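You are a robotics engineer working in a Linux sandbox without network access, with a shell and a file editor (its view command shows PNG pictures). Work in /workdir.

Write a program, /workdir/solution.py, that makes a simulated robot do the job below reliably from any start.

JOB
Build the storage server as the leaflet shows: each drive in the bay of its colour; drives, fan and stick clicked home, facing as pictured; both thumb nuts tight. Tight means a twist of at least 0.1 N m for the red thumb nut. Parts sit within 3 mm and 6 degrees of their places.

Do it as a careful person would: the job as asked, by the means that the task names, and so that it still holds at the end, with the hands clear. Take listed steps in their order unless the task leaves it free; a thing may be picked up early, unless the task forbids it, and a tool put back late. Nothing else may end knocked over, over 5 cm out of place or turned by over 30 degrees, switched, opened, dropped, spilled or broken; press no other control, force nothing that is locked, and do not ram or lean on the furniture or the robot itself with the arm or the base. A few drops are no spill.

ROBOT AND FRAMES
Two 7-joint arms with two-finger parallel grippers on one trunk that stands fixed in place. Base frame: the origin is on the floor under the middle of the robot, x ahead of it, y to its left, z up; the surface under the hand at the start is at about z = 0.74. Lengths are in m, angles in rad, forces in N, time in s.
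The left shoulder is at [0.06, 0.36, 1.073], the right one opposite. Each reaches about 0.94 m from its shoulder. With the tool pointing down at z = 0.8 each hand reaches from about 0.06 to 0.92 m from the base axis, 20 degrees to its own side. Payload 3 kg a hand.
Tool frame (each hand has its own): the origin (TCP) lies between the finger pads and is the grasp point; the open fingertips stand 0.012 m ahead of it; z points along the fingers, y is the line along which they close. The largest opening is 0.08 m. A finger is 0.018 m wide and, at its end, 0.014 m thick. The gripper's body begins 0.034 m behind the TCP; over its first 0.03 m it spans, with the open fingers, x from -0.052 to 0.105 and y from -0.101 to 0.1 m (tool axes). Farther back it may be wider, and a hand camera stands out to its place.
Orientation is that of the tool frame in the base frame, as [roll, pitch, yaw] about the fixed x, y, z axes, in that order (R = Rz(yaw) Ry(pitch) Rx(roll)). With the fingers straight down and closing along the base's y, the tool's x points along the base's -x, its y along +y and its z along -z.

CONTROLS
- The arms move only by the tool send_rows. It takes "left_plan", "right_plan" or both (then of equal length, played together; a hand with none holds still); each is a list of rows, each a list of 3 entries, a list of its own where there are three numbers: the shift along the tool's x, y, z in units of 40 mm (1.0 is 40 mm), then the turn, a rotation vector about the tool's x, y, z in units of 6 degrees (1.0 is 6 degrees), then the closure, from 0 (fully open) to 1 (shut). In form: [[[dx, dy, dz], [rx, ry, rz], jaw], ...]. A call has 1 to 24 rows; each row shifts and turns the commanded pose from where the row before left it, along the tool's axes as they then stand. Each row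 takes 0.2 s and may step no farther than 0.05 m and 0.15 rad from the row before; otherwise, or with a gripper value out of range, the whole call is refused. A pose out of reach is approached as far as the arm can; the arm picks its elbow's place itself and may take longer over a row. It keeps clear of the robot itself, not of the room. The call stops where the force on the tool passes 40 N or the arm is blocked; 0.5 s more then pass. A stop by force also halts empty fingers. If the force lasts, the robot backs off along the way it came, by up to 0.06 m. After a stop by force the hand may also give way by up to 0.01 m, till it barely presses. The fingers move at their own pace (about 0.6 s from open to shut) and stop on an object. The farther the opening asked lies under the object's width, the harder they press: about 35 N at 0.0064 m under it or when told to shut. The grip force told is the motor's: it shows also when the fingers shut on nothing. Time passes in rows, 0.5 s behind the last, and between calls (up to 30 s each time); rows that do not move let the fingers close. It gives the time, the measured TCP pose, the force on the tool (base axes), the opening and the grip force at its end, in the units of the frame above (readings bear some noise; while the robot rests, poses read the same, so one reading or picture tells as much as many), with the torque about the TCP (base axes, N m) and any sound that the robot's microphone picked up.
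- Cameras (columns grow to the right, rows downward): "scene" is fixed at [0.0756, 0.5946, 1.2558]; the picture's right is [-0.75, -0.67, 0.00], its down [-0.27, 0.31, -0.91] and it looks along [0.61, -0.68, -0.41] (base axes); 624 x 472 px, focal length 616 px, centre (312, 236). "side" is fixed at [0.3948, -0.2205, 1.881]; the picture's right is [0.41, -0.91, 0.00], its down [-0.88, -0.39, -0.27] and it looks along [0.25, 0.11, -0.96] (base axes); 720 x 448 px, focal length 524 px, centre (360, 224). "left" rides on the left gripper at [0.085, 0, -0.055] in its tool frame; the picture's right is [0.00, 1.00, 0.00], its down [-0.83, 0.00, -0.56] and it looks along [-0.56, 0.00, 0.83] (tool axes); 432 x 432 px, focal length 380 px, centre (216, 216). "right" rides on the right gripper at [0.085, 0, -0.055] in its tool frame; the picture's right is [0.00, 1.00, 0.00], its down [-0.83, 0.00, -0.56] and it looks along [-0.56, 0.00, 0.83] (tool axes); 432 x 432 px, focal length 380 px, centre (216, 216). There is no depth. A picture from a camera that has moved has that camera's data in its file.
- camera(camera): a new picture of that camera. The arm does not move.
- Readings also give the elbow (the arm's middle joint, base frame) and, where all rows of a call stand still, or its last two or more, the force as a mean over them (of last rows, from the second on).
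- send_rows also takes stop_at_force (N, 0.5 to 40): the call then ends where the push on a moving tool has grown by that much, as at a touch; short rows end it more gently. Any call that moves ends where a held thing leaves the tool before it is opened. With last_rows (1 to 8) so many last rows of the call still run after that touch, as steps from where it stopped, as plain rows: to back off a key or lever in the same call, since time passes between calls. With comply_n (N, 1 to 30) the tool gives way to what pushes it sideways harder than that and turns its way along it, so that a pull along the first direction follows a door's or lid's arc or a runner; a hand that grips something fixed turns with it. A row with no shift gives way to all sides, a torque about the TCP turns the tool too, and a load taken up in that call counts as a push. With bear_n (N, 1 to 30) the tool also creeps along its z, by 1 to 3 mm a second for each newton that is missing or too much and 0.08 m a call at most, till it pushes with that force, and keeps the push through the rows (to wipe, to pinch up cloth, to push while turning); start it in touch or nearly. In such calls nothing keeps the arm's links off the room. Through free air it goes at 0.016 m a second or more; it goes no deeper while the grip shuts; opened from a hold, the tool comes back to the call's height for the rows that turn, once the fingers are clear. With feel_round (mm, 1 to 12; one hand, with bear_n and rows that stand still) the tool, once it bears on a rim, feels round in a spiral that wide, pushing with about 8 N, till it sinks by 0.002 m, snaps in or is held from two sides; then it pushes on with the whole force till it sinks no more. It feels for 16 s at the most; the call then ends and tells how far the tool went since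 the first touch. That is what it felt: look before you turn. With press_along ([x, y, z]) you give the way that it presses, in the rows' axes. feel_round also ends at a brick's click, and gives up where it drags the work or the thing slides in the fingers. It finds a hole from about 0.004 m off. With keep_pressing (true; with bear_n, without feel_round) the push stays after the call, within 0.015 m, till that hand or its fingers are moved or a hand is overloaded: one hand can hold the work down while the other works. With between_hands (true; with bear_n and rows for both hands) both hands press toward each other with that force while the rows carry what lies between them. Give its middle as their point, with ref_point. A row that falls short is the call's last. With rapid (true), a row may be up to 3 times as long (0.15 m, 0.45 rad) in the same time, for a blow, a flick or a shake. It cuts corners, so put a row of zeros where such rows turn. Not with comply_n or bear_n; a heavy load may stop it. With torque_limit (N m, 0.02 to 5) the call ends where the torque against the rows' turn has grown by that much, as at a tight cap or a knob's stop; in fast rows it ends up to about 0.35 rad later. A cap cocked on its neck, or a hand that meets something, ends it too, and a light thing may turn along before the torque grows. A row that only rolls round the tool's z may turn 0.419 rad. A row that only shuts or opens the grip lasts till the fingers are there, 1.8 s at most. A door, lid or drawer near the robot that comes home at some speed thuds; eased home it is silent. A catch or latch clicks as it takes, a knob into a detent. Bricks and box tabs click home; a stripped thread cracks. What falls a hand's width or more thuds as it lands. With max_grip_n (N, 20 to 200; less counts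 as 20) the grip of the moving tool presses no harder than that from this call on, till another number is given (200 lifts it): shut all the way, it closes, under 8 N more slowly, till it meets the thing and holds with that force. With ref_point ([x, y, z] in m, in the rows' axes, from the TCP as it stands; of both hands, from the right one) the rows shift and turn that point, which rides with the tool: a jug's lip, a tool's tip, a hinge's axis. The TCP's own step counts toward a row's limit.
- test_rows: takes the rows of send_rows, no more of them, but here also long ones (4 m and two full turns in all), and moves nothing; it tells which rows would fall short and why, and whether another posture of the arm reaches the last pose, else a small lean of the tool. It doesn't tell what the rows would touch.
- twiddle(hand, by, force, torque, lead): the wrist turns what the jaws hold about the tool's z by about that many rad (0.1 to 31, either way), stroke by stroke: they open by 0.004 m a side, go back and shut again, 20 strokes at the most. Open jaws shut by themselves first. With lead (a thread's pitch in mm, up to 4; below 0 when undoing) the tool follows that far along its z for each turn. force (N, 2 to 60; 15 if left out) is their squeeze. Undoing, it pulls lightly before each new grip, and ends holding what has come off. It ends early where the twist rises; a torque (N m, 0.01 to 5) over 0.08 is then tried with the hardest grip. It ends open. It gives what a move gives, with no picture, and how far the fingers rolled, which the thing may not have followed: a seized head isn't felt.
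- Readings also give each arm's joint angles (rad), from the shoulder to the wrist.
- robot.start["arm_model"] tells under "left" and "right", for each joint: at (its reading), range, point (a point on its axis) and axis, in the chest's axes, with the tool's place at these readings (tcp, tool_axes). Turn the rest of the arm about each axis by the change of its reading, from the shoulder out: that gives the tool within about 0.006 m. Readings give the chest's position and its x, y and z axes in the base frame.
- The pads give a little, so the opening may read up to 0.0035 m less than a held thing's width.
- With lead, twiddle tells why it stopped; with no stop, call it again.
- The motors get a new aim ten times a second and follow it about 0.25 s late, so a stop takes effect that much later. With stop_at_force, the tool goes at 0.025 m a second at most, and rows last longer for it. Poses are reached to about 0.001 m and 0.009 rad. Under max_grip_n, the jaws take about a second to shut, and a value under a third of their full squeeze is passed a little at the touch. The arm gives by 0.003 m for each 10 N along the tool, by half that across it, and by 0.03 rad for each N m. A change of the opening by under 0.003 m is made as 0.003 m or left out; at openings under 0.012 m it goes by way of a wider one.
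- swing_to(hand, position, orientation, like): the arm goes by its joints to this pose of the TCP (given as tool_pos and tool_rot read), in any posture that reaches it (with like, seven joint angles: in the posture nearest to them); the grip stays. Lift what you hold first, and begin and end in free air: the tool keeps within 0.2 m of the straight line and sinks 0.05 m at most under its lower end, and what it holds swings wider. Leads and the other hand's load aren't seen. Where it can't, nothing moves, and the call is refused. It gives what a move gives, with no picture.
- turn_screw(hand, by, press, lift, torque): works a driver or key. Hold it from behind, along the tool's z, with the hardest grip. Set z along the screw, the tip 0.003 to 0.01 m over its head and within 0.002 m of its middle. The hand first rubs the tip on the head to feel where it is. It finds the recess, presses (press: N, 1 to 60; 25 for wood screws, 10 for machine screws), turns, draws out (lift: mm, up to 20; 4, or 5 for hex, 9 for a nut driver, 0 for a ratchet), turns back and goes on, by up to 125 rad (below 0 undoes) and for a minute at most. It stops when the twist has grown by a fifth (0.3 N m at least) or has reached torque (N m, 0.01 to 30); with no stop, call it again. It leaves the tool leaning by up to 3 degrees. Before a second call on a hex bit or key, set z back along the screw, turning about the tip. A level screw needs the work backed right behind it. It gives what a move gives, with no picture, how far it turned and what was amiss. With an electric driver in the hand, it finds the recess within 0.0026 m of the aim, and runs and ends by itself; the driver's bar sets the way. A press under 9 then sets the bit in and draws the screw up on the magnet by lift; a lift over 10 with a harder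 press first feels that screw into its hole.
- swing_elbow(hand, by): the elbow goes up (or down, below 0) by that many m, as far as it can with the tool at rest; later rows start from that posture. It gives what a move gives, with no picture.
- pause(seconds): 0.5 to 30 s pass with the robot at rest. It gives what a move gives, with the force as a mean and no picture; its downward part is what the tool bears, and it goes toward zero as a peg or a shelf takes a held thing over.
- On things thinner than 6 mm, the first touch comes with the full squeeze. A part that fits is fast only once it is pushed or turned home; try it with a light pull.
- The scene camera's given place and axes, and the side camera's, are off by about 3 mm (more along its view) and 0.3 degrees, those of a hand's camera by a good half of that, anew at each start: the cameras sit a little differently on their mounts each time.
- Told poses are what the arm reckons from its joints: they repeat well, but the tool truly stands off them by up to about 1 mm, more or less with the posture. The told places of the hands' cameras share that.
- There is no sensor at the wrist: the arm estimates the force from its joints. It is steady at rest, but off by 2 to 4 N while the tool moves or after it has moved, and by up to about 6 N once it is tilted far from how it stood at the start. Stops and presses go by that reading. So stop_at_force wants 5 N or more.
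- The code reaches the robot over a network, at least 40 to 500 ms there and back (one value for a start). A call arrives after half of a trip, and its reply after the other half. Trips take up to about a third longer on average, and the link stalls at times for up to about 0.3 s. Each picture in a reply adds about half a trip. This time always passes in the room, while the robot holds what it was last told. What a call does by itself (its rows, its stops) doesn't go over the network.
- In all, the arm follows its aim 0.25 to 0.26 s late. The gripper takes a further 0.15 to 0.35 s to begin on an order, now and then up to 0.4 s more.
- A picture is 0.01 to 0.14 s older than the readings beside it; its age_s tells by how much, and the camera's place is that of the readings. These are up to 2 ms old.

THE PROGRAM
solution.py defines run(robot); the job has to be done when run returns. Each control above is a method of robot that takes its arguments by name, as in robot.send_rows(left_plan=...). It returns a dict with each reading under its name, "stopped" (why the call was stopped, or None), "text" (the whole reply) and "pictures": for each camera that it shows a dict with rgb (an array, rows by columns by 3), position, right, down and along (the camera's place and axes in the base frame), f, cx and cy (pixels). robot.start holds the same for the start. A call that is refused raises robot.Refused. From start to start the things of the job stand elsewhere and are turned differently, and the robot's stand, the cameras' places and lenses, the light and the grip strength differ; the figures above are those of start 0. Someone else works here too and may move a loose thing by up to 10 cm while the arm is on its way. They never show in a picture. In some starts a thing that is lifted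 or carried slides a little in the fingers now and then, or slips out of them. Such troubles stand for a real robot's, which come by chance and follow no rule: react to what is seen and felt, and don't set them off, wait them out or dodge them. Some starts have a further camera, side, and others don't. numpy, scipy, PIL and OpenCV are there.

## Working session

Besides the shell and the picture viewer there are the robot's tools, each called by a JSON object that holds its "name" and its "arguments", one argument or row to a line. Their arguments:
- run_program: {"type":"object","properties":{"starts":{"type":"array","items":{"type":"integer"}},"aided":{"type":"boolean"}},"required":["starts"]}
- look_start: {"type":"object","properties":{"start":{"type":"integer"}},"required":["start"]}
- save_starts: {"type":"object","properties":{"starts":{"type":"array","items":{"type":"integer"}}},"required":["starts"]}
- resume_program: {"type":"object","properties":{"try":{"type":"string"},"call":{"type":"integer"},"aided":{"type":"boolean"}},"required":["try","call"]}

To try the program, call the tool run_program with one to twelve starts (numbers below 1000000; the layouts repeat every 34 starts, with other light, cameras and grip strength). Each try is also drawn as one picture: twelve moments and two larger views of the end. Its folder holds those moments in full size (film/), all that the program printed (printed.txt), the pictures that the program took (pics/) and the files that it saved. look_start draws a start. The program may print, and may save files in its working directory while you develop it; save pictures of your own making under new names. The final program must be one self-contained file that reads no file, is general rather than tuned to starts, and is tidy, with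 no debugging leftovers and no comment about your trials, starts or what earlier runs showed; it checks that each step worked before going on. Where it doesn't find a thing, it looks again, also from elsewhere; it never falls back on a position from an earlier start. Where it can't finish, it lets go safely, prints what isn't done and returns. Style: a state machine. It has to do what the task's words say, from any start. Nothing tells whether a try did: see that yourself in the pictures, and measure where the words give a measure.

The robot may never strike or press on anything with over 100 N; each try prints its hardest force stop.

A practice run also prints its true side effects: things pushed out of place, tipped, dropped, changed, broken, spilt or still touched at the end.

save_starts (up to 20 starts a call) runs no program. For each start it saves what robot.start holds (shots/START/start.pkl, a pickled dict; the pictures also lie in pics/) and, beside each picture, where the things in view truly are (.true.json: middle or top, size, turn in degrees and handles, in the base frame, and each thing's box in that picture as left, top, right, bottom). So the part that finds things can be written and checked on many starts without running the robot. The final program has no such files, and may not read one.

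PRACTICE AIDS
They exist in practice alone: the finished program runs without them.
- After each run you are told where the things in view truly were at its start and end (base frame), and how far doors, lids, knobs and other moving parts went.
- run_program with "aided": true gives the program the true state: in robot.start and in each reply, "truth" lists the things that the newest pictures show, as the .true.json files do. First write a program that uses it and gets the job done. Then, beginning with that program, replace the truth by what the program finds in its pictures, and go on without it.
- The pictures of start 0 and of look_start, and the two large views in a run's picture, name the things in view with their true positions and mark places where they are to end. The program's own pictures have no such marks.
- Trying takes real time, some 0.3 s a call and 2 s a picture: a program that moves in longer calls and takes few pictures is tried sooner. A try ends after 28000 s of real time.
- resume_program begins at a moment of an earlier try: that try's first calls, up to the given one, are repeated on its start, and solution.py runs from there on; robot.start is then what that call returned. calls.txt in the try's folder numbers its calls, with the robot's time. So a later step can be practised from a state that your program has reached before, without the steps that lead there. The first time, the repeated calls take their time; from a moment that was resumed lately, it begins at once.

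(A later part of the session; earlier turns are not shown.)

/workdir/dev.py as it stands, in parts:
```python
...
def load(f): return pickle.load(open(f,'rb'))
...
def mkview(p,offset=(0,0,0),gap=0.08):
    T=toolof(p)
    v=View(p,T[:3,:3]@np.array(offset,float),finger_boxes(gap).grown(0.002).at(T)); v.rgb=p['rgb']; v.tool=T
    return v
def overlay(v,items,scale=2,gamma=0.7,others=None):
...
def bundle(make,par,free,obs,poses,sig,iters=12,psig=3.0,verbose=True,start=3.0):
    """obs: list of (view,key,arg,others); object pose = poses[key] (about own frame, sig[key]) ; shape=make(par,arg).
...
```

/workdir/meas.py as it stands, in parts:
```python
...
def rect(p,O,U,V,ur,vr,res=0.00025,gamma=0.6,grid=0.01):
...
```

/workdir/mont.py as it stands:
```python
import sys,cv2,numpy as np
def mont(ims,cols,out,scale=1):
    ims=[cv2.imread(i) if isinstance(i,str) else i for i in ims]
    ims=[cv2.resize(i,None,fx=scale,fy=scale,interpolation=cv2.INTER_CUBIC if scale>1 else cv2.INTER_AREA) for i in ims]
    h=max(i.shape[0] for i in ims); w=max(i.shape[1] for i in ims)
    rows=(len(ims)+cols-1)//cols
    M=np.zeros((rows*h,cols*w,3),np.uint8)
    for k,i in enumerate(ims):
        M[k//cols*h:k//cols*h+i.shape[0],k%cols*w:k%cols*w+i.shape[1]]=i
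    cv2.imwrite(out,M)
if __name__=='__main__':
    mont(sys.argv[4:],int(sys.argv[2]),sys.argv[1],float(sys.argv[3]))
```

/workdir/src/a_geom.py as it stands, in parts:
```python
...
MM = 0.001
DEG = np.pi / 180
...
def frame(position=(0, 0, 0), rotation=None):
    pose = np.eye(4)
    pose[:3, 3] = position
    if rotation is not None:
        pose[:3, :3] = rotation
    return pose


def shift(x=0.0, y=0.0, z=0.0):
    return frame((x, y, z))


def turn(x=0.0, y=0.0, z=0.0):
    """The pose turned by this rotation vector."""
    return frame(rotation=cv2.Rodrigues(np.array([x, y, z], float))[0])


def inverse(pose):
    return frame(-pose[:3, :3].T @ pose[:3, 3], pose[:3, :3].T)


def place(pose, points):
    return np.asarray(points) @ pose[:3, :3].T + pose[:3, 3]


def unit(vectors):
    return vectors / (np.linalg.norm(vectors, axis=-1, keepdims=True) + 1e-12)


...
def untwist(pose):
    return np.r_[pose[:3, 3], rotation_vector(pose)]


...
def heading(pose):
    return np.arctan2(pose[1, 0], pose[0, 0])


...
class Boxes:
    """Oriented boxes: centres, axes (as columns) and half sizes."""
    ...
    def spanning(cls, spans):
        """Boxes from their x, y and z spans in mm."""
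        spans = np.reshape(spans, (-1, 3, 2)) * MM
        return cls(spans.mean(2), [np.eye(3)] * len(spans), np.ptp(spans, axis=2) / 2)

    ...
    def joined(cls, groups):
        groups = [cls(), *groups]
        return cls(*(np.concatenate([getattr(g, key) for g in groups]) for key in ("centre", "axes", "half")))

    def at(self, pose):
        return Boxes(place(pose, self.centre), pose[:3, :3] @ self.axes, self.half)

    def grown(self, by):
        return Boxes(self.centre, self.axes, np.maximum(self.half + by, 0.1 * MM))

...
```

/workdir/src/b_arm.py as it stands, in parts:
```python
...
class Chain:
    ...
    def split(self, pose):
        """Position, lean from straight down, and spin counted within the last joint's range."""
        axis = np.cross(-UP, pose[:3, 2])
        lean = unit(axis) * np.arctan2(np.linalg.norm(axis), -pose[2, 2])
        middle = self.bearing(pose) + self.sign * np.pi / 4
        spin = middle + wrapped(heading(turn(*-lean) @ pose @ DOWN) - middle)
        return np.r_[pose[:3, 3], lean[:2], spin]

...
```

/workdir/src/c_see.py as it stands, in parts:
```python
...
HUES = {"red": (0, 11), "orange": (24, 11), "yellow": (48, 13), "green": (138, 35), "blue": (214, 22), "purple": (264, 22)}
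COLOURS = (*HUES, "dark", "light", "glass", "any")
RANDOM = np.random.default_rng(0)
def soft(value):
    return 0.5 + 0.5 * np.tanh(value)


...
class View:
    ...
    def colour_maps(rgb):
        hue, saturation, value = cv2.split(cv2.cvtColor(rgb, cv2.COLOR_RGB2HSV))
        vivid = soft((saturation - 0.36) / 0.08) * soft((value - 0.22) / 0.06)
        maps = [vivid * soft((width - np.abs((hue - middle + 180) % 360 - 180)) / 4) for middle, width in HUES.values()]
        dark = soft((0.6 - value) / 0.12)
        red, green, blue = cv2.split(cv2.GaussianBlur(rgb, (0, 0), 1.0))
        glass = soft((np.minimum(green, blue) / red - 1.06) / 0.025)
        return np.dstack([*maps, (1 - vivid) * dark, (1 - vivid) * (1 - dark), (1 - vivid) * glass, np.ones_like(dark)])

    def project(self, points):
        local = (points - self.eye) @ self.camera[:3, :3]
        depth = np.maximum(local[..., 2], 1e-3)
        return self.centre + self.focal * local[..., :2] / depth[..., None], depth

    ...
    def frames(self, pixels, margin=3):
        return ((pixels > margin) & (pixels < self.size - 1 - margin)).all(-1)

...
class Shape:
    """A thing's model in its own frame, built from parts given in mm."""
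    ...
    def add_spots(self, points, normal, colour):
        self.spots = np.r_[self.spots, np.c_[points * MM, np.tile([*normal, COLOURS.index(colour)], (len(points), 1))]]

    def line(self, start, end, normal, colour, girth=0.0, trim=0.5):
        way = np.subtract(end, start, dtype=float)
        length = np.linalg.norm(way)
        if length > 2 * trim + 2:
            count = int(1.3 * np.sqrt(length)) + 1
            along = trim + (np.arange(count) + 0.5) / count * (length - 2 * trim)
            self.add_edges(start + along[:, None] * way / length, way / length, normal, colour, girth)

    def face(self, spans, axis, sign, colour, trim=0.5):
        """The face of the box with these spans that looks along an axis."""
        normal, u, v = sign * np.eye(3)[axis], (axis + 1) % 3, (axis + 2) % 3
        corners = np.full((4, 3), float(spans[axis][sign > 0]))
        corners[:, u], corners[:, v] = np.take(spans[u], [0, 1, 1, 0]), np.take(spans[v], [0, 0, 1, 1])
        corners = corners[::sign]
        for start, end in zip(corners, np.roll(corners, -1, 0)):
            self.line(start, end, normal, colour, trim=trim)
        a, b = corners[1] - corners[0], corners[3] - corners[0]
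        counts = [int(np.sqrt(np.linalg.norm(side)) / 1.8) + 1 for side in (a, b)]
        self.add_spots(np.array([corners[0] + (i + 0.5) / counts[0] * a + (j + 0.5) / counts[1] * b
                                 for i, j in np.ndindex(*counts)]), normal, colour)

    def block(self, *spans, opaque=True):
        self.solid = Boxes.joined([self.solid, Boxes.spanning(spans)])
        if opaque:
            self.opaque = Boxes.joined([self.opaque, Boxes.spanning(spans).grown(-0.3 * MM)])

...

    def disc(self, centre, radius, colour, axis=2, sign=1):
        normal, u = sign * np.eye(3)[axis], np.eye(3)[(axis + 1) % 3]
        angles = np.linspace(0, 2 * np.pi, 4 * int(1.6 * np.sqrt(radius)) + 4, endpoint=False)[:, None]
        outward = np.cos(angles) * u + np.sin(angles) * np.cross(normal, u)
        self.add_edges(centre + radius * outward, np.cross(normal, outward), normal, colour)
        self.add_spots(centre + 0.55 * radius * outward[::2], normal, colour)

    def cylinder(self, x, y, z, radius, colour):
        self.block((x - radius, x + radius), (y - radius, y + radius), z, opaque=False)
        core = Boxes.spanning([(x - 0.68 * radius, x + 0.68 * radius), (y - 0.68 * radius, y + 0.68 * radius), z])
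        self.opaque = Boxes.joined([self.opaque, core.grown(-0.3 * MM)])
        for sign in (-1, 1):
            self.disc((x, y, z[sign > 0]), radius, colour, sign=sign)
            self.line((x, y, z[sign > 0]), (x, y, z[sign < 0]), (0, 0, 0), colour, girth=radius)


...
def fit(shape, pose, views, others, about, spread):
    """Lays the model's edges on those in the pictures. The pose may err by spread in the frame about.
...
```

View /workdir/tmp/a.png

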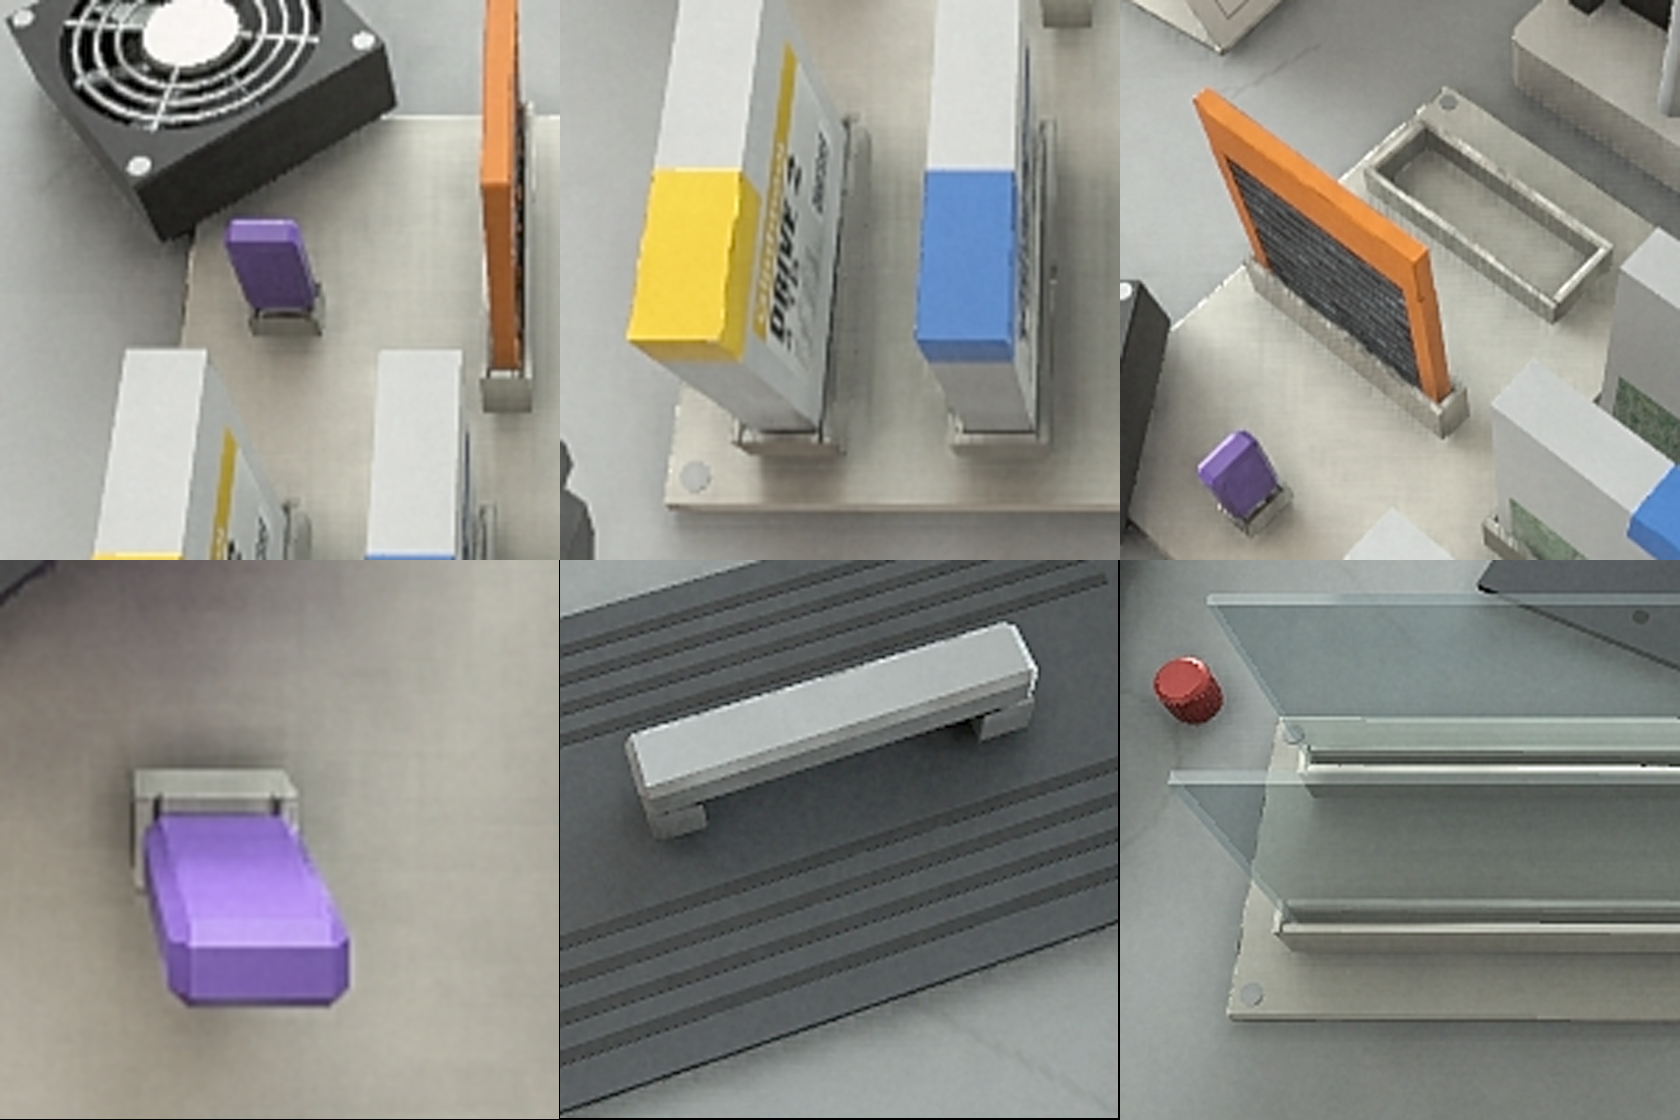

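```bash
cd /workdir; python3 - <<'EOF'
s=open('src/c_see.py').read()
a=s.index("    def face(self, spans"); b=s.index("    def block(")
s=s[:a]+'''    def quad(self, corners, normal, colour, trim=0.5):
        corners = np.array(corners, float)
        if np.cross(corners[1] - corners[0], corners[3] - corners[0]) @ normal < 0:
            corners = corners[::-1]
        for start, end in zip(corners, np.roll(corners, -1, 0)):
            self.line(start, end, normal, colour, trim=trim)
        a, b = corners[1] - corners[0], corners[3] - corners[0]
        counts = [int(np.sqrt(np.linalg.norm(side)) / 1.8) + 1 for side in (a, b)]
        self.add_spots(np.array([corners[0] + (i + 0.5) / counts[0] * a + (j + 0.5) / counts[1] * b
                                 for i, j in np.ndindex(*counts)]), normal, colour)

    def face(self, spans, axis, sign, colour, trim=0.5):
        """The face of the box with these spans that looks along an axis."""
        u, v = (axis + 1) % 3, (axis + 2) % 3
        corners = np.full((4, 3), float(spans[axis][sign > 0]))
        corners[:, u], corners[:, v] = np.take(spans[u], [0, 1, 1, 0]), np.take(spans[v], [0, 0, 1, 1])
        self.quad(corners, sign * np.eye(3)[axis], colour, trim)

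'''+s[b:]
a=s.index("    def block("); b=s.index("    def disc(")
s=s[:a]+'''    def block(self, spans, inset=0.0):
        """Room that the thing takes; less the inset, it also hides what lies behind."""
        self.solid = Boxes.joined([self.solid, Boxes.spanning(spans)])
        if inset is not None:
            self.opaque = Boxes.joined([self.opaque, Boxes.spanning(spans).grown(-(0.1 + np.array(inset)) * MM)])

    def box(self, x, y, z, colour, trim=0.5, bevel=0.0, clear=False):
        self.block((x, y, z), None if clear else bevel * 0.7)
        outer = np.array([x, y, z], float)
        inner = outer + [bevel, -bevel]
        for axis, sign in itertools.product(range(3), (-1, 1)):
            self.face(np.where(np.arange(3)[:, None] == axis, outer, inner), axis, sign, colour, trim)
        for axis, signs in itertools.product(range(3) if bevel else (), itertools.product((-1, 1), repeat=2)):
            a, b = (sign * np.eye(3)[(axis + k) % 3] for k, sign in zip((1, 2), signs))
            middle, half = inner.mean(1), np.ptp(inner, axis=1) / 2
            ends = [middle + (a + b + sign * np.eye(3)[axis]) * half for sign in (-1, 1)]
            self.quad([ends[0] + bevel * a, ends[1] + bevel * a, ends[1] + bevel * b, ends[0] + bevel * b], unit(a + b), colour)

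    def pocket(self, x, y, half, z, wall, colour, mouth):
        """A walled slot round the place x, y."""
        self.box((x - half[0], x + half[0]), (y - half[1], y + half[1]), z, colour)
        self.face([(x - half[0] + wall, x + half[0] - wall), (y - half[1] + wall, y + half[1] - wall), z], 2, 1, mouth)

'''+s[b:]
s=s.replace('''        self.block((x - radius, x + radius), (y - radius, y + radius), z, opaque=False)
        core = Boxes.spanning([(x - 0.68 * radius, x + 0.68 * radius), (y - 0.68 * radius, y + 0.68 * radius), z])
        self.opaque = Boxes.joined([self.opaque, core.grown(-0.3 * MM)])
''','''        self.block(((x - radius, x + radius), (y - radius, y + radius), z), (0.32 * radius, 0.32 * radius, 0))
''')
s=s.replace('"light", "glass", "any")','"light", "beige", "bench", "any")')
s=s.replace('''        glass = soft((np.minimum(green, blue) / red - 1.06) / 0.025)
        return np.dstack([*maps, (1 - vivid) * dark, (1 - vivid) * (1 - dark), (1 - vivid) * glass, np.ones_like(dark)])''','''        warm, light = soft(((red + green) / (2 * blue) - 1.045) / 0.035), (1 - vivid) * (1 - dark)
        return np.dstack([*maps, (1 - vivid) * dark, light, light * warm, light * (1 - warm), np.ones_like(dark)])''')
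open('src/c_see.py','w').write(s)
EOF
cat > t8.py <<'EOF'
from dev import *
def pm(a): return (-a,a)
def make(p,arg):
    s=Shape()
    if arg in HUES:
        s.box(pm(p['dx']),pm(p['dy']),(0,p['dz']),'light'); t=p['tt']
        s.box(pm(p['dx']+t),(-p['dy']-t,p['ty']),(p['tz'],p['dz']+t),arg)
    if arg=='filter':
        s.box(pm(p['ix']),pm(p['iy']),(0,p['iz']),'orange')
        for sg in (-1,1): s.face([pm(p['ix']),pm(p['imy']),(8,p['imz'])],0,sg,'dark')
    if arg=='stick':
        s.box(pm(p['sx']),pm(p['sy']),(p['s0'],p['s1']),'purple',bevel=p['sb']); s.box(pm(6),pm(2.25),(0,p['s0']),'any')
    if arg=='fan':
        s.box(pm(p['fx']),pm(p['fy']),(40-p['fy'],40+p['fy']),'dark')
        s.disc((p['fx']+0.3,0,40),p['hub'],'light',0,1)
        for a,b,c in itertools.product((-1,1),repeat=3): s.disc((c*(p['fx']+0.3),a*p['sc'],40+b*p['sc']),p['sr'],'light',0,c)
    if arg=='rack':
        s.box((p['rx0'],p['rx1']),(p['ry0'],p['ry1']),(0,p['rz']),'light')
        for i in range(4): s.pocket((i-1.5)*p['rp'],0,(p['rdx'],p['rdy']),(4,p['rdz']),2.5,'light','any')
        s.pocket(p['rix'],p['riy'],(p['riw'],p['ril']),(4,p['riz']),2.5,'light','any')
        s.pocket(p['rfx'],p['rfy'],(p['rfw'],p['rfl']),(4,p['rfz']),2.5,'light','any')
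        s.pocket(p['rsx'],p['rsy'],(9,5.3),(4,p['rsz']),2.5,'light','any')
    if arg=='prack':
        s.box(pm(p['qx']),pm(p['qy']),(0,4),'light')
        for sg in (-1,1): s.pocket(0,sg*p['qs'],(p['ql'],p['qw']),(4,p['qz']),2.5,'light','any')
    if arg=='panel': s.box(pm(p['px']),pm(p['py']),(0,p['pz']),'any',clear=True)
    if arg=='lid':
        s.box(pm(p['lx']),pm(p['ly']),(0,p['lz']),'dark')
        s.box(pm(p['hx']),pm(p['hy']),(p['h0'],p['h1']),'light',bevel=p['hb'])
        for sg in (-1,1):
            s.box(sorted((sg*p['f0'],sg*p['f1'])),pm(p['fy2']),(3,p['h0']),'light')
            s.disc((sg*p['lh'],0,p['lz']),p['lr'],'any')
            for i in range(4):
                y=sg*(p['v0']+i*p['vp']); s.face([pm(p['vx']),(y-p['vw'],y+p['vw']),(0,p['lz']+0.1)],2,1,'dark')
    if arg=='nut': s.cylinder(0,0,(0,p['nz']),p['nr'],'red')
    return s
par=dict(dx=7.5,dy=35,dz=100,tt=0.2,ty=-7,tz=88,ix=3,iy=40,iz=96,imy=34,imz=84,sx=9,sy=4.5,s0=12,s1=42,sb=1.5,fx=12.5,fy=40,hub=13.5,sc=35.5,sr=3,
 rx0=-100,rx1=100,ry0=-50,ry1=170,rz=4,rp=47,rdx=10.5,rdy=38,rdz=18,rix=-10.5,riy=115,riw=6,ril=43,riz=18,rfx=54.5,rfy=115,rfw=15.5,rfl=43,rfz=18,rsx=-70.5,rsy=100,rsz=13,
 qx=115,qy=48,qs=24,ql=103,qw=4.5,qz=18,px=100,py=1.5,pz=102,lx=129,ly=58,lz=3,hx=42,hy=7,h0=18,h1=28,hb=1.5,f0=31,f1=41,fy2=6,lh=117,lr=3.2,v0=21,vp=8,vx=75,vw=1.5,nz=15,nr=9)
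Z=turn(z=-np.pi/2)
TH={'green':shift(0.61,0.214,0.744)@Z,'red':shift(0.61,0.261,0.744)@Z,'blue':shift(0.61,0.308,0.744)@Z,'yellow':shift(0.61,0.355,0.744)@Z,'filter':shift(0.725,0.295,0.744)@Z,'stick':shift(0.71,0.355,0.744)@Z,
 'rack':shift(0.61,0.2845,0.74)@Z,'prack':shift(0.61,-0.27,0.74)@Z,'panel':shift(0.586,-0.27,0.744)@Z,'panel2':shift(0.634,-0.27,0.744)@Z,'lid':shift(0.805,-0.32,0.74)@turn(z=-25*DEG),
 'nut':shift(0.668,-0.121,0.74),'nut2':shift(0.828,0.136,0.74),'fan':shift(0.788,0.384,0.756)@turn(z=37*DEG)@turn(y=-np.pi/2)@shift(0,0,-0.04)}
if __name__=='__main__':
    R='runs/006_start6/'; V={}
    for side,off,names in (('left',(0.26,0.63,0.24),'r_top r_top1 r_top2 r_ob r_ob2 fan'),('right',(-0.68,-0.14,3.31),'p_top p_ob p_ob2 l_top l_ob l_top2 nut')):
        for n in names.split(): V[n]=mkview(load(R+n+'.pkl'),np.array(off)*MM)
    sh={k:make(par,k.rstrip('2')) for k in TH}
    oth=lambda k:Boxes.joined([sh[j].opaque.at(TH[j]) for j in TH if j!=k])
    for k in TH:
        A=frame(TH[k][:3,3]); big=k in('fan',)
        T,q=fit(sh[k],TH[k],list(V.values()),oth(k),A,[1*MM,1*MM,0.6*MM,(4 if big else 1)*DEG,(4 if big else 1)*DEG,1*DEG]); d=untwist(inverse(TH[k])@T); print(k,d[:3]*1000,d[3:]/DEG,round(q,2)); TH[k]=T
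    poses={};sig={};obs=[]
    for k in TH: poses[k]=TH[k]; sig[k]=np.array([1*MM,1*MM,0.1*MM,0.3*DEG,0.3*DEG,0.5*DEG]) if k!='fan' else np.array([1*MM]*3+[2*DEG]*3)
    for k in ('rack','prack','lid'): poses[k]=shift(*TH[k][:2,3],0.74)@turn(z=heading(TH[k])); sig[k][3:5]=0.01*DEG
    groups={'green red blue yellow':'dx dy dz ty tz','filter':'ix iy iz imy imz','stick':'sx sy s0 s1 sb','fan':'fx fy hub sc sr','rack':'rx0 rx1 ry0 ry1 rz rdx rdy rdz rix riy riw ril riz rfx rfy rfw rfl rfz rsx rsy rsz','prack':'qx qy qs ql qw qz','panel panel2':'px py pz','lid':'lx ly lz hx hy h0 h1 hb f0 f1 fy2 lh lr v0 vp vx vw','nut nut2':'nz nr'}
    for g,free in groups.items():
        ks=g.split(); obs=[(v,(k,),k.rstrip('2'),oth(k)) for k in ks for v in V.values() if v.frames(v.project(TH[k][:3,3])[0],-30)]
        par,P,dl=bundle(make,par,free.split(),obs,{k:poses[k] for k in ks},sig,iters=10); TH.update(P)
    sh={k:make(par,k.rstrip('2')) for k in TH}
    it=[(sh[k],TH[k]) for k in TH]
    mont([overlay(V[n],it,2) for n in ('r_ob2','fan','p_ob','l_ob')],2,'tmp/a.png')
EOF
time python3 t8.py; grep -h -o '"name": "leaflet"[^}]*' shots/{11,24}/pics/*.true.json | head -3
```

```text
"name": "leaflet", "centre": [0.959, 0.02, 0.873], "size": [0.42, 0.193, 0.265], "yaw": -91.0, "tilt": 0, "foot_top_z": [0.74, 1.005], "box": [0, 295, 156, 432]
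"name": "leaflet", "centre": [0.959, 0.02, 0.873], "size": [0.42, 0.193, 0.265], "yaw": -91.0, "tilt": 0, "foot_top_z": [0.74, 1.005], "box": [240, 262, 432, 432]
"name": "leaflet", "centre": [0.959, 0.02, 0.873], "size": [0.42, 0.193, 0.265], "yaw": -91.0, "tilt": 0, "foot_top_z": [0.74, 1.005], "box": [27, 124, 269, 338]Traceback (most recent call last):
  File "/workdir/t8.py", line 48, in <module>
    sh={k:make(par,k.rstrip('2')) for k in TH}
          ~~~~^^^^^^^^^^^^^^^^^^^
  File "/workdir/t8.py", line 6, in make
    s.box(pm(p['dx']),pm(p['dy']),(0,p['dz']),'light'); t=p['tt']
    ~~~~~^^^^^^^^^^^^^^^^^^^^^^^^^^^^^^^^^^^^^^^^^^^^^
  File "all", line 436, in box
  File "all", line 421, in face
TypeError: only length-1 arrays can be converted to Python scalars

real	0m1.635s
user	0m1.429s
sys	0m0.196s
```

View /workdir/tmp/a.png

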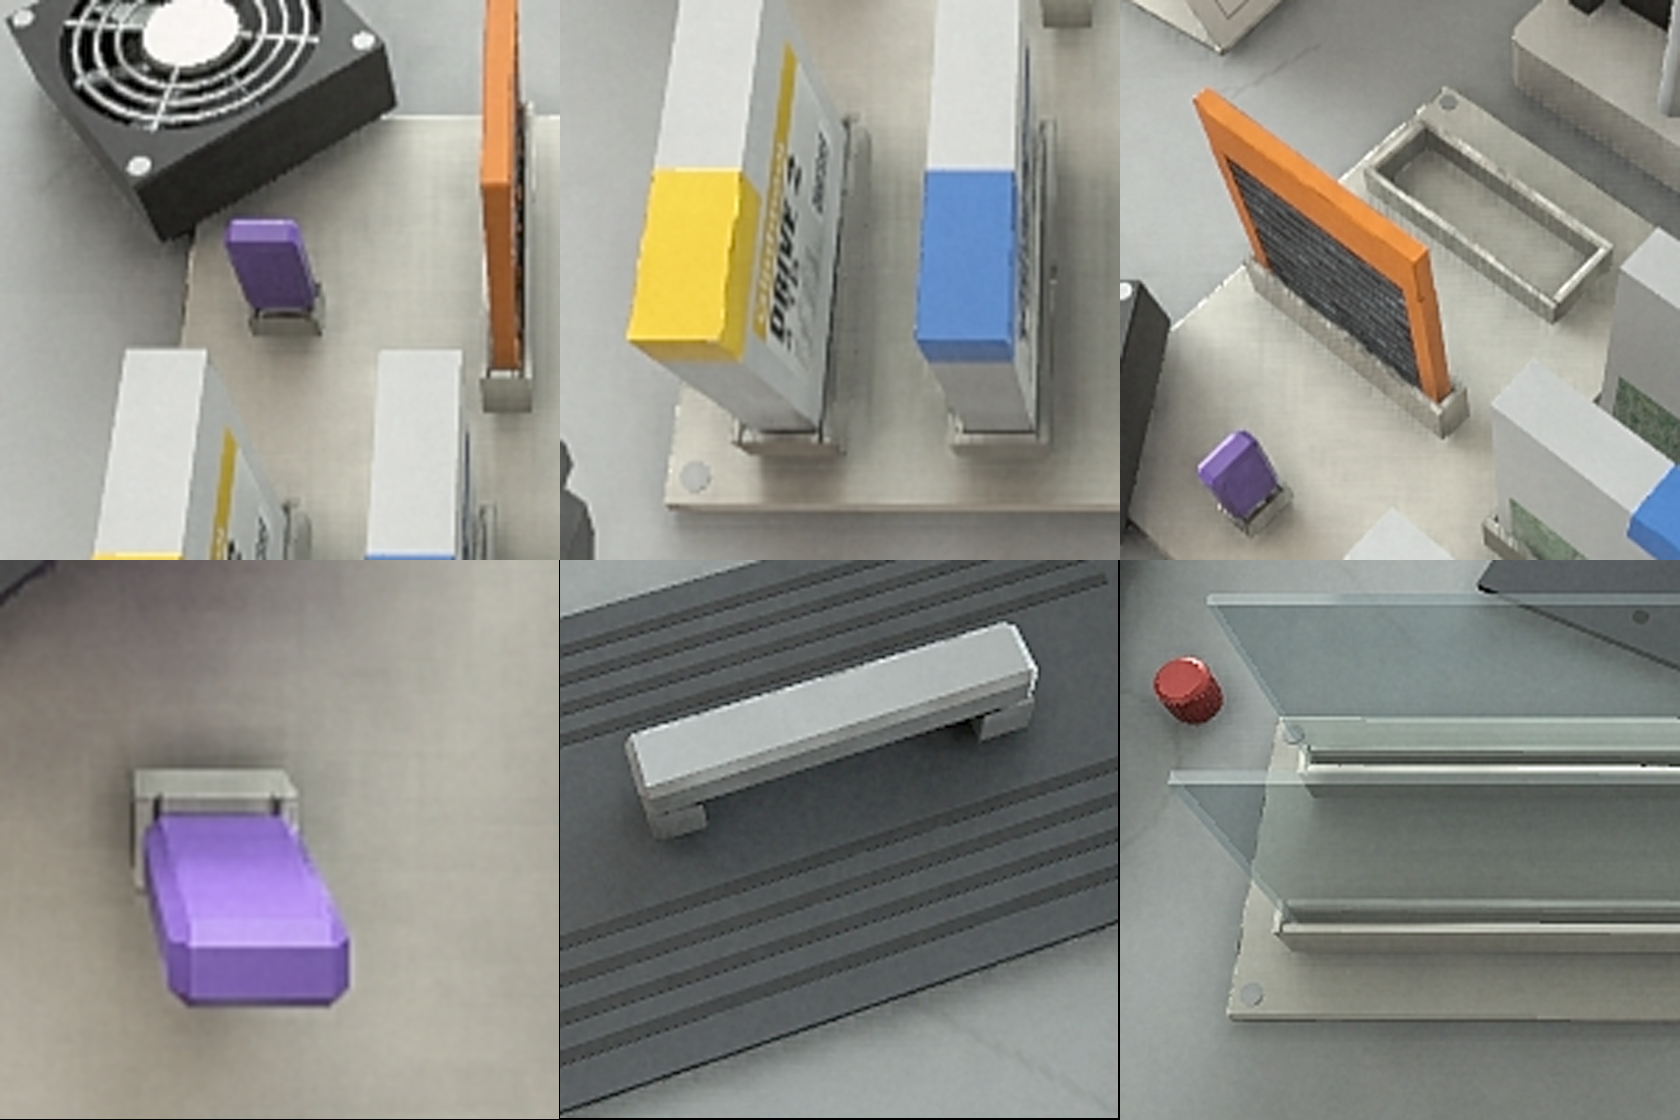

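```bash
cd /workdir; sed -i 's/float(spans\[axis\]\[sign > 0\])/float(spans[axis][int(sign > 0)])/' src/c_see.py; time python3 t8.py
```

```text
green [-0.17  0.51  0.08] [-0.2   0.18 -0.31] 0.63
red [-0.1   1.12  0.35] [ 0.21  0.06 -0.25] 0.69
blue [-0.26  0.74  0.16] [-0.09  0.19 -0.22] 0.64
yellow [-0.48  0.37 -0.05] [-0.45  0.22 -0.17] 0.68
filter [-0.8   0.14 -0.27] [-0.76  0.75  0.03] 0.7
stick [0.12 0.7  0.49] [-0.68 -0.16 -0.18] 0.38
rack [-0.09  0.77 -0.15] [-0.    0.67 -0.01] 0.51
prack [ 0.73 -0.59  0.8 ] [-0.11  0.08  0.06] 0.54
panel [ 0.83 -0.99 -0.1 ] [-1.03 -0.04  0.05] 0.79
panel2 [ 1.04  1.06 -0.08] [ 1.03 -0.1   0.13] 0.71
lid [ 0.44 -0.39  1.17] [-1.04 -0.19 -0.41] 0.48
nut [-0.43 -0.89 -1.49] [0.23 0.74 0.04] 0.64
nut2 [-0.34  0.44 -0.79] [ 1.62  1.32 -0.01] 0.7
fan [-2.44 -0.54 -1.89] [ 0.    4.64 -0.35] 0.77
share 0.655 rms 0.42
dx=7.56±0.02  dy=35.00±0.03  dz=100.03±0.10  ty=-5.56±0.07  tz=85.84±0.24
share 0.671 rms 0.45
ix=3.25±0.06  iy=39.57±0.10  iz=95.92±0.28  imy=33.52±0.20  imz=78.78±0.70
share 0.385 rms 0.51
sx=8.83±0.07  sy=2.53±0.07  s0=9.40±0.49  s1=42.17±0.18  sb=0.08±0.08
share 0.701 rms 0.46
fx=12.60±0.16  fy=39.93±0.06  hub=13.82±0.08  sc=35.57±0.06  sr=2.98±0.05
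share 0.488 rms 0.47
rx0=-100.12±0.18  rx1=99.14±0.42  ry0=-50.09±0.11  ry1=170.98±0.23  rz=2.64±0.46  rdx=11.06±0.05  rdy=38.62±0.06  rdz=24.98±0.25  rix=-10.27±0.12  riy=115.60±0.41  riw=6.75±0.09  ril=43.73±0.37  riz=22.81±0.57  rfx=54.68±0.11  rfy=115.41±0.13  rfw=15.88±0.06  rfl=43.45±0.09  rfz=15.69±0.29  rsx=-71.10±0.17  rsy=101.11±0.19  rsz=11.81±0.69
share 0.539 rms 0.49
qx=119.36±0.08  qy=49.20±0.06  qs=23.89±0.04  ql=103.62±0.08  qw=4.87±0.04  qz=19.71±0.15
share 0.717 rms 0.28
px=100.02±0.10  py=1.50±3.00  pz=102.00±0.16
share 0.468 rms 0.45
lx=129.93±0.09  ly=58.55±0.06  lz=3.00±3.00  hx=43.81±0.08  hy=6.59±0.06  h0=23.18±0.26  h1=29.04±0.14  hb=0.02±0.07  f0=28.68±0.91  f1=41.18±0.42  fy2=6.52±0.12  lh=117.61±0.13  lr=2.57±0.09  v0=21.06±0.06  vp=8.03±0.03  vx=75.00±3.00  vw=1.50±3.00
share 0.607 rms 0.43
nz=14.65±0.37  nr=8.74±0.08
real	0m20.519s
user	0m23.285s
sys	0m0.515s
```

View /workdir/tmp/a.png

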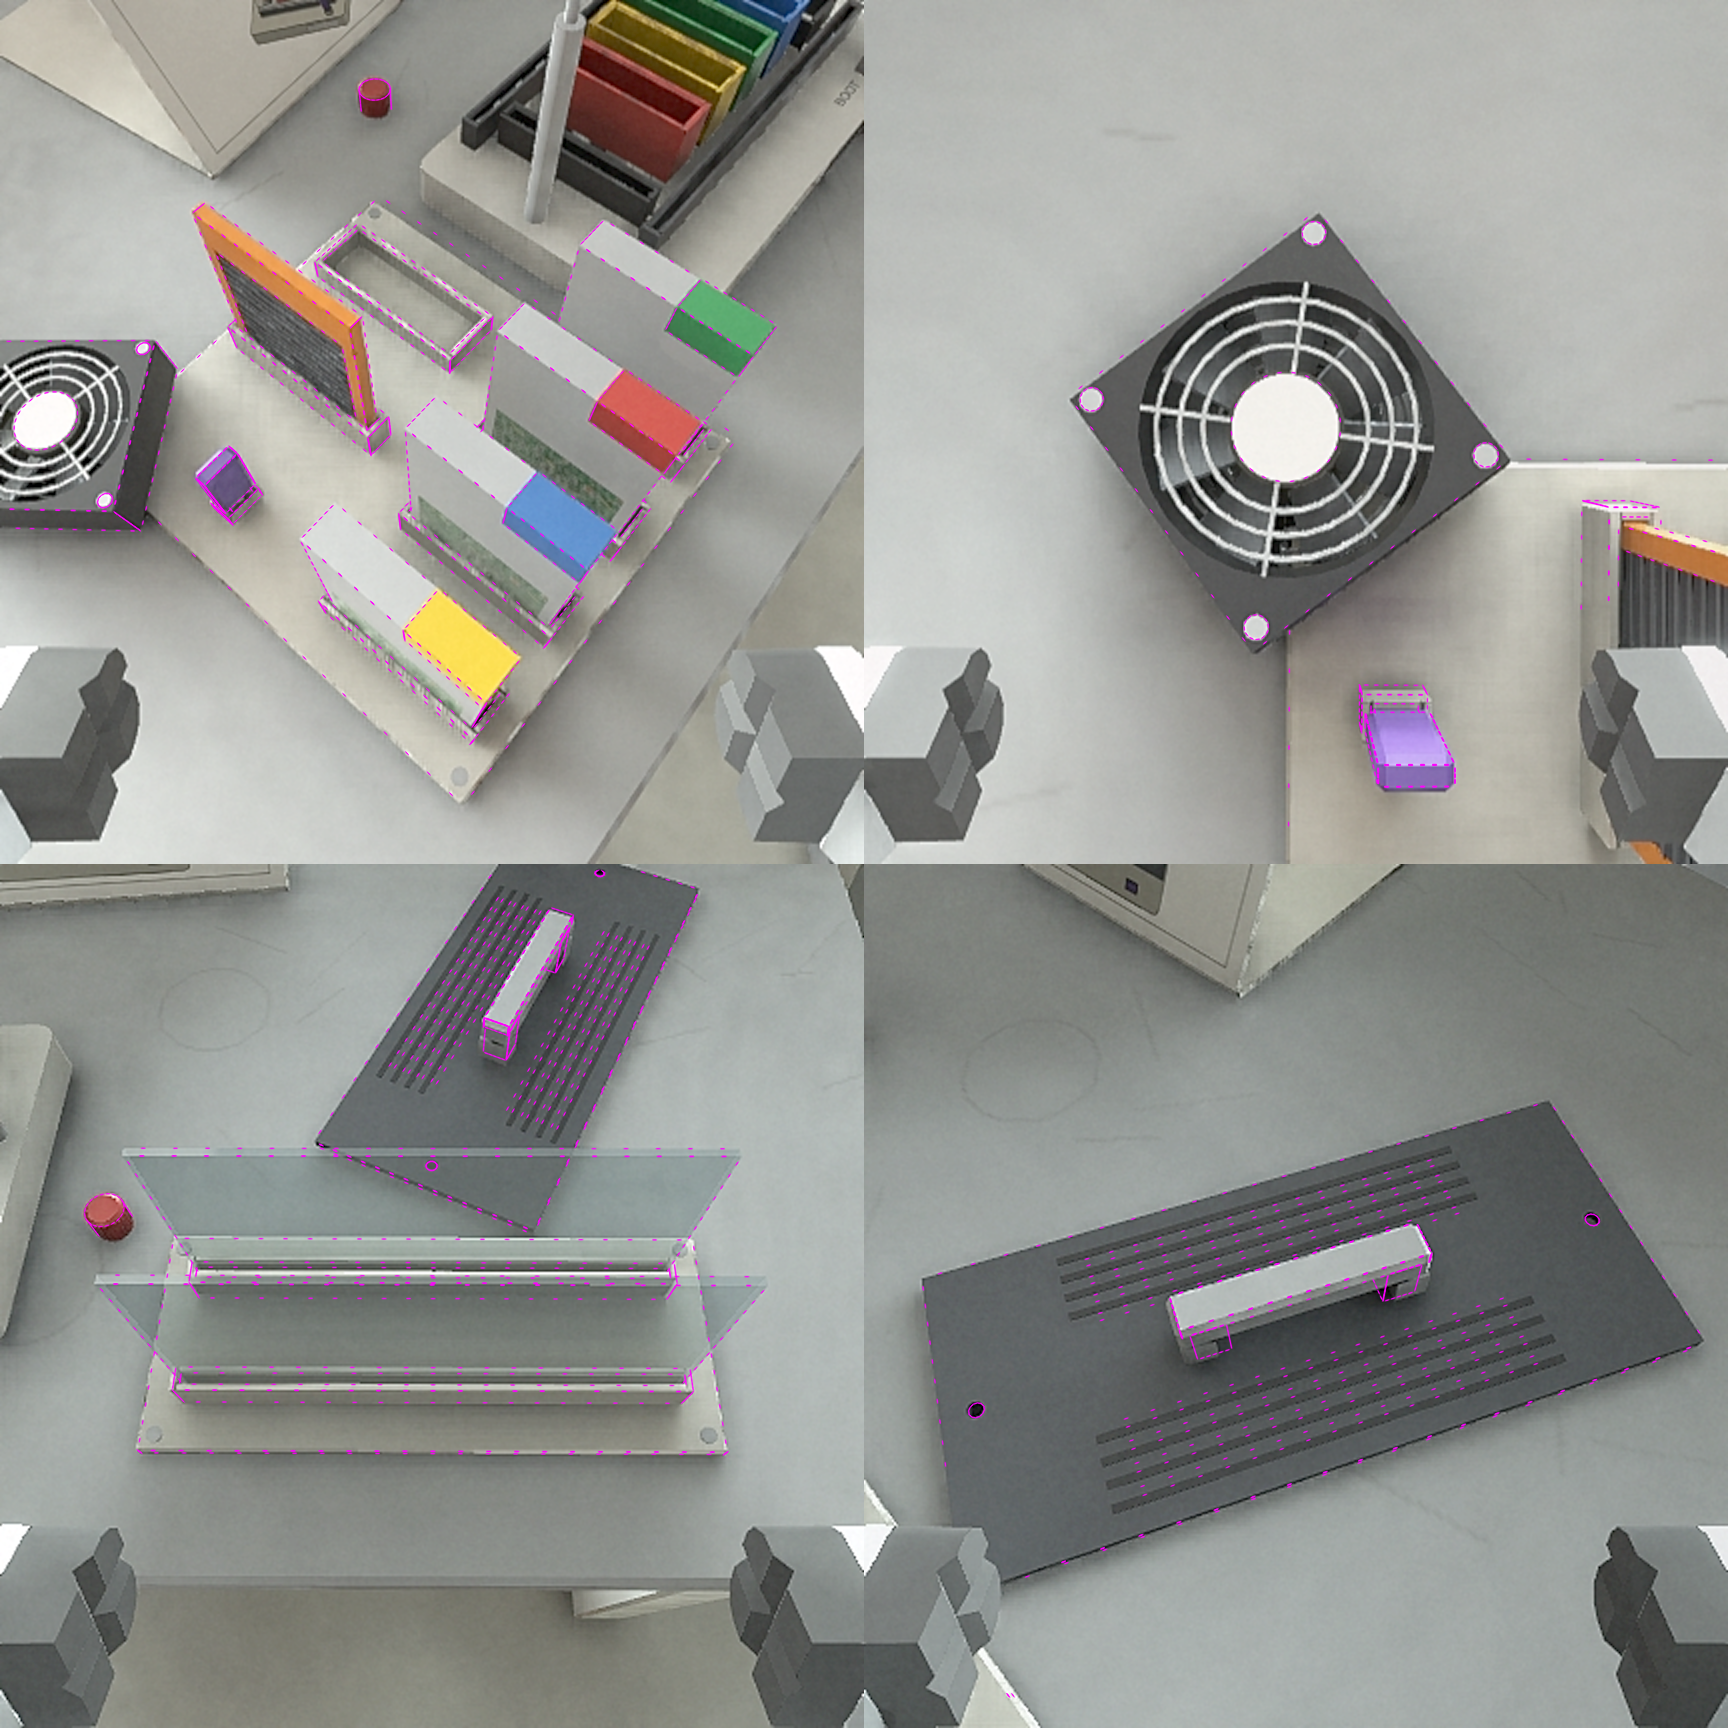

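```bash
cd /workdir; cat > t9.py <<'EOF'
from t8 import *
import meas
R='runs/006_start6/'; V={};PP={}
for side,off,names in (('left',(0.26,0.63,0.24),'r_top r_top1 r_top2 r_ob r_ob2 fan'),('right',(-0.68,-0.14,3.31),'p_top p_ob p_ob2 l_top l_ob l_top2 nut')):
    for n in names.split():
        p=load(R+n+'.pkl'); V[n]=mkview(p,np.array(off)*MM); p['position']=V[n].eye; PP[n]=p
L=TH['lid']@shift(0.0004,-0.0004,0)@turn(z=-0.41*DEG)
ims=[meas.rect(PP['l_top'],place(L,[0,0,0.003]),L[:3,0],L[:3,1],(-0.135,0.135),(-0.065,0.065),0.00017)]
a=meas.rect(PP['l_ob'],place(L,[0,-0.007,0]),L[:3,0],L[:3,2],(-0.055,0.055),(-0.005,0.04),0.00014,grid=0.005)
b=meas.rect(PP['l_top'],place(L,[0,0,0.028]),L[:3,0],L[:3,1],(-0.055,0.055),(-0.02,0.025),0.00014,grid=0.005)
ims.append(np.hstack([a,b]))
W=max(i.shape[1] for i in ims)
cv2.imwrite('tmp/a.png',np.vstack([np.pad(i,((0,0),(0,W-i.shape[1]),(0,0))) for i in ims]))
print(place(inverse(L),V['l_ob'].eye),place(inverse(L),V['l_top'].eye))
EOF
python3 t9.py
```

```text
[-0.04 -0.12  0.25] [-0.05 -0.03  0.31]
```

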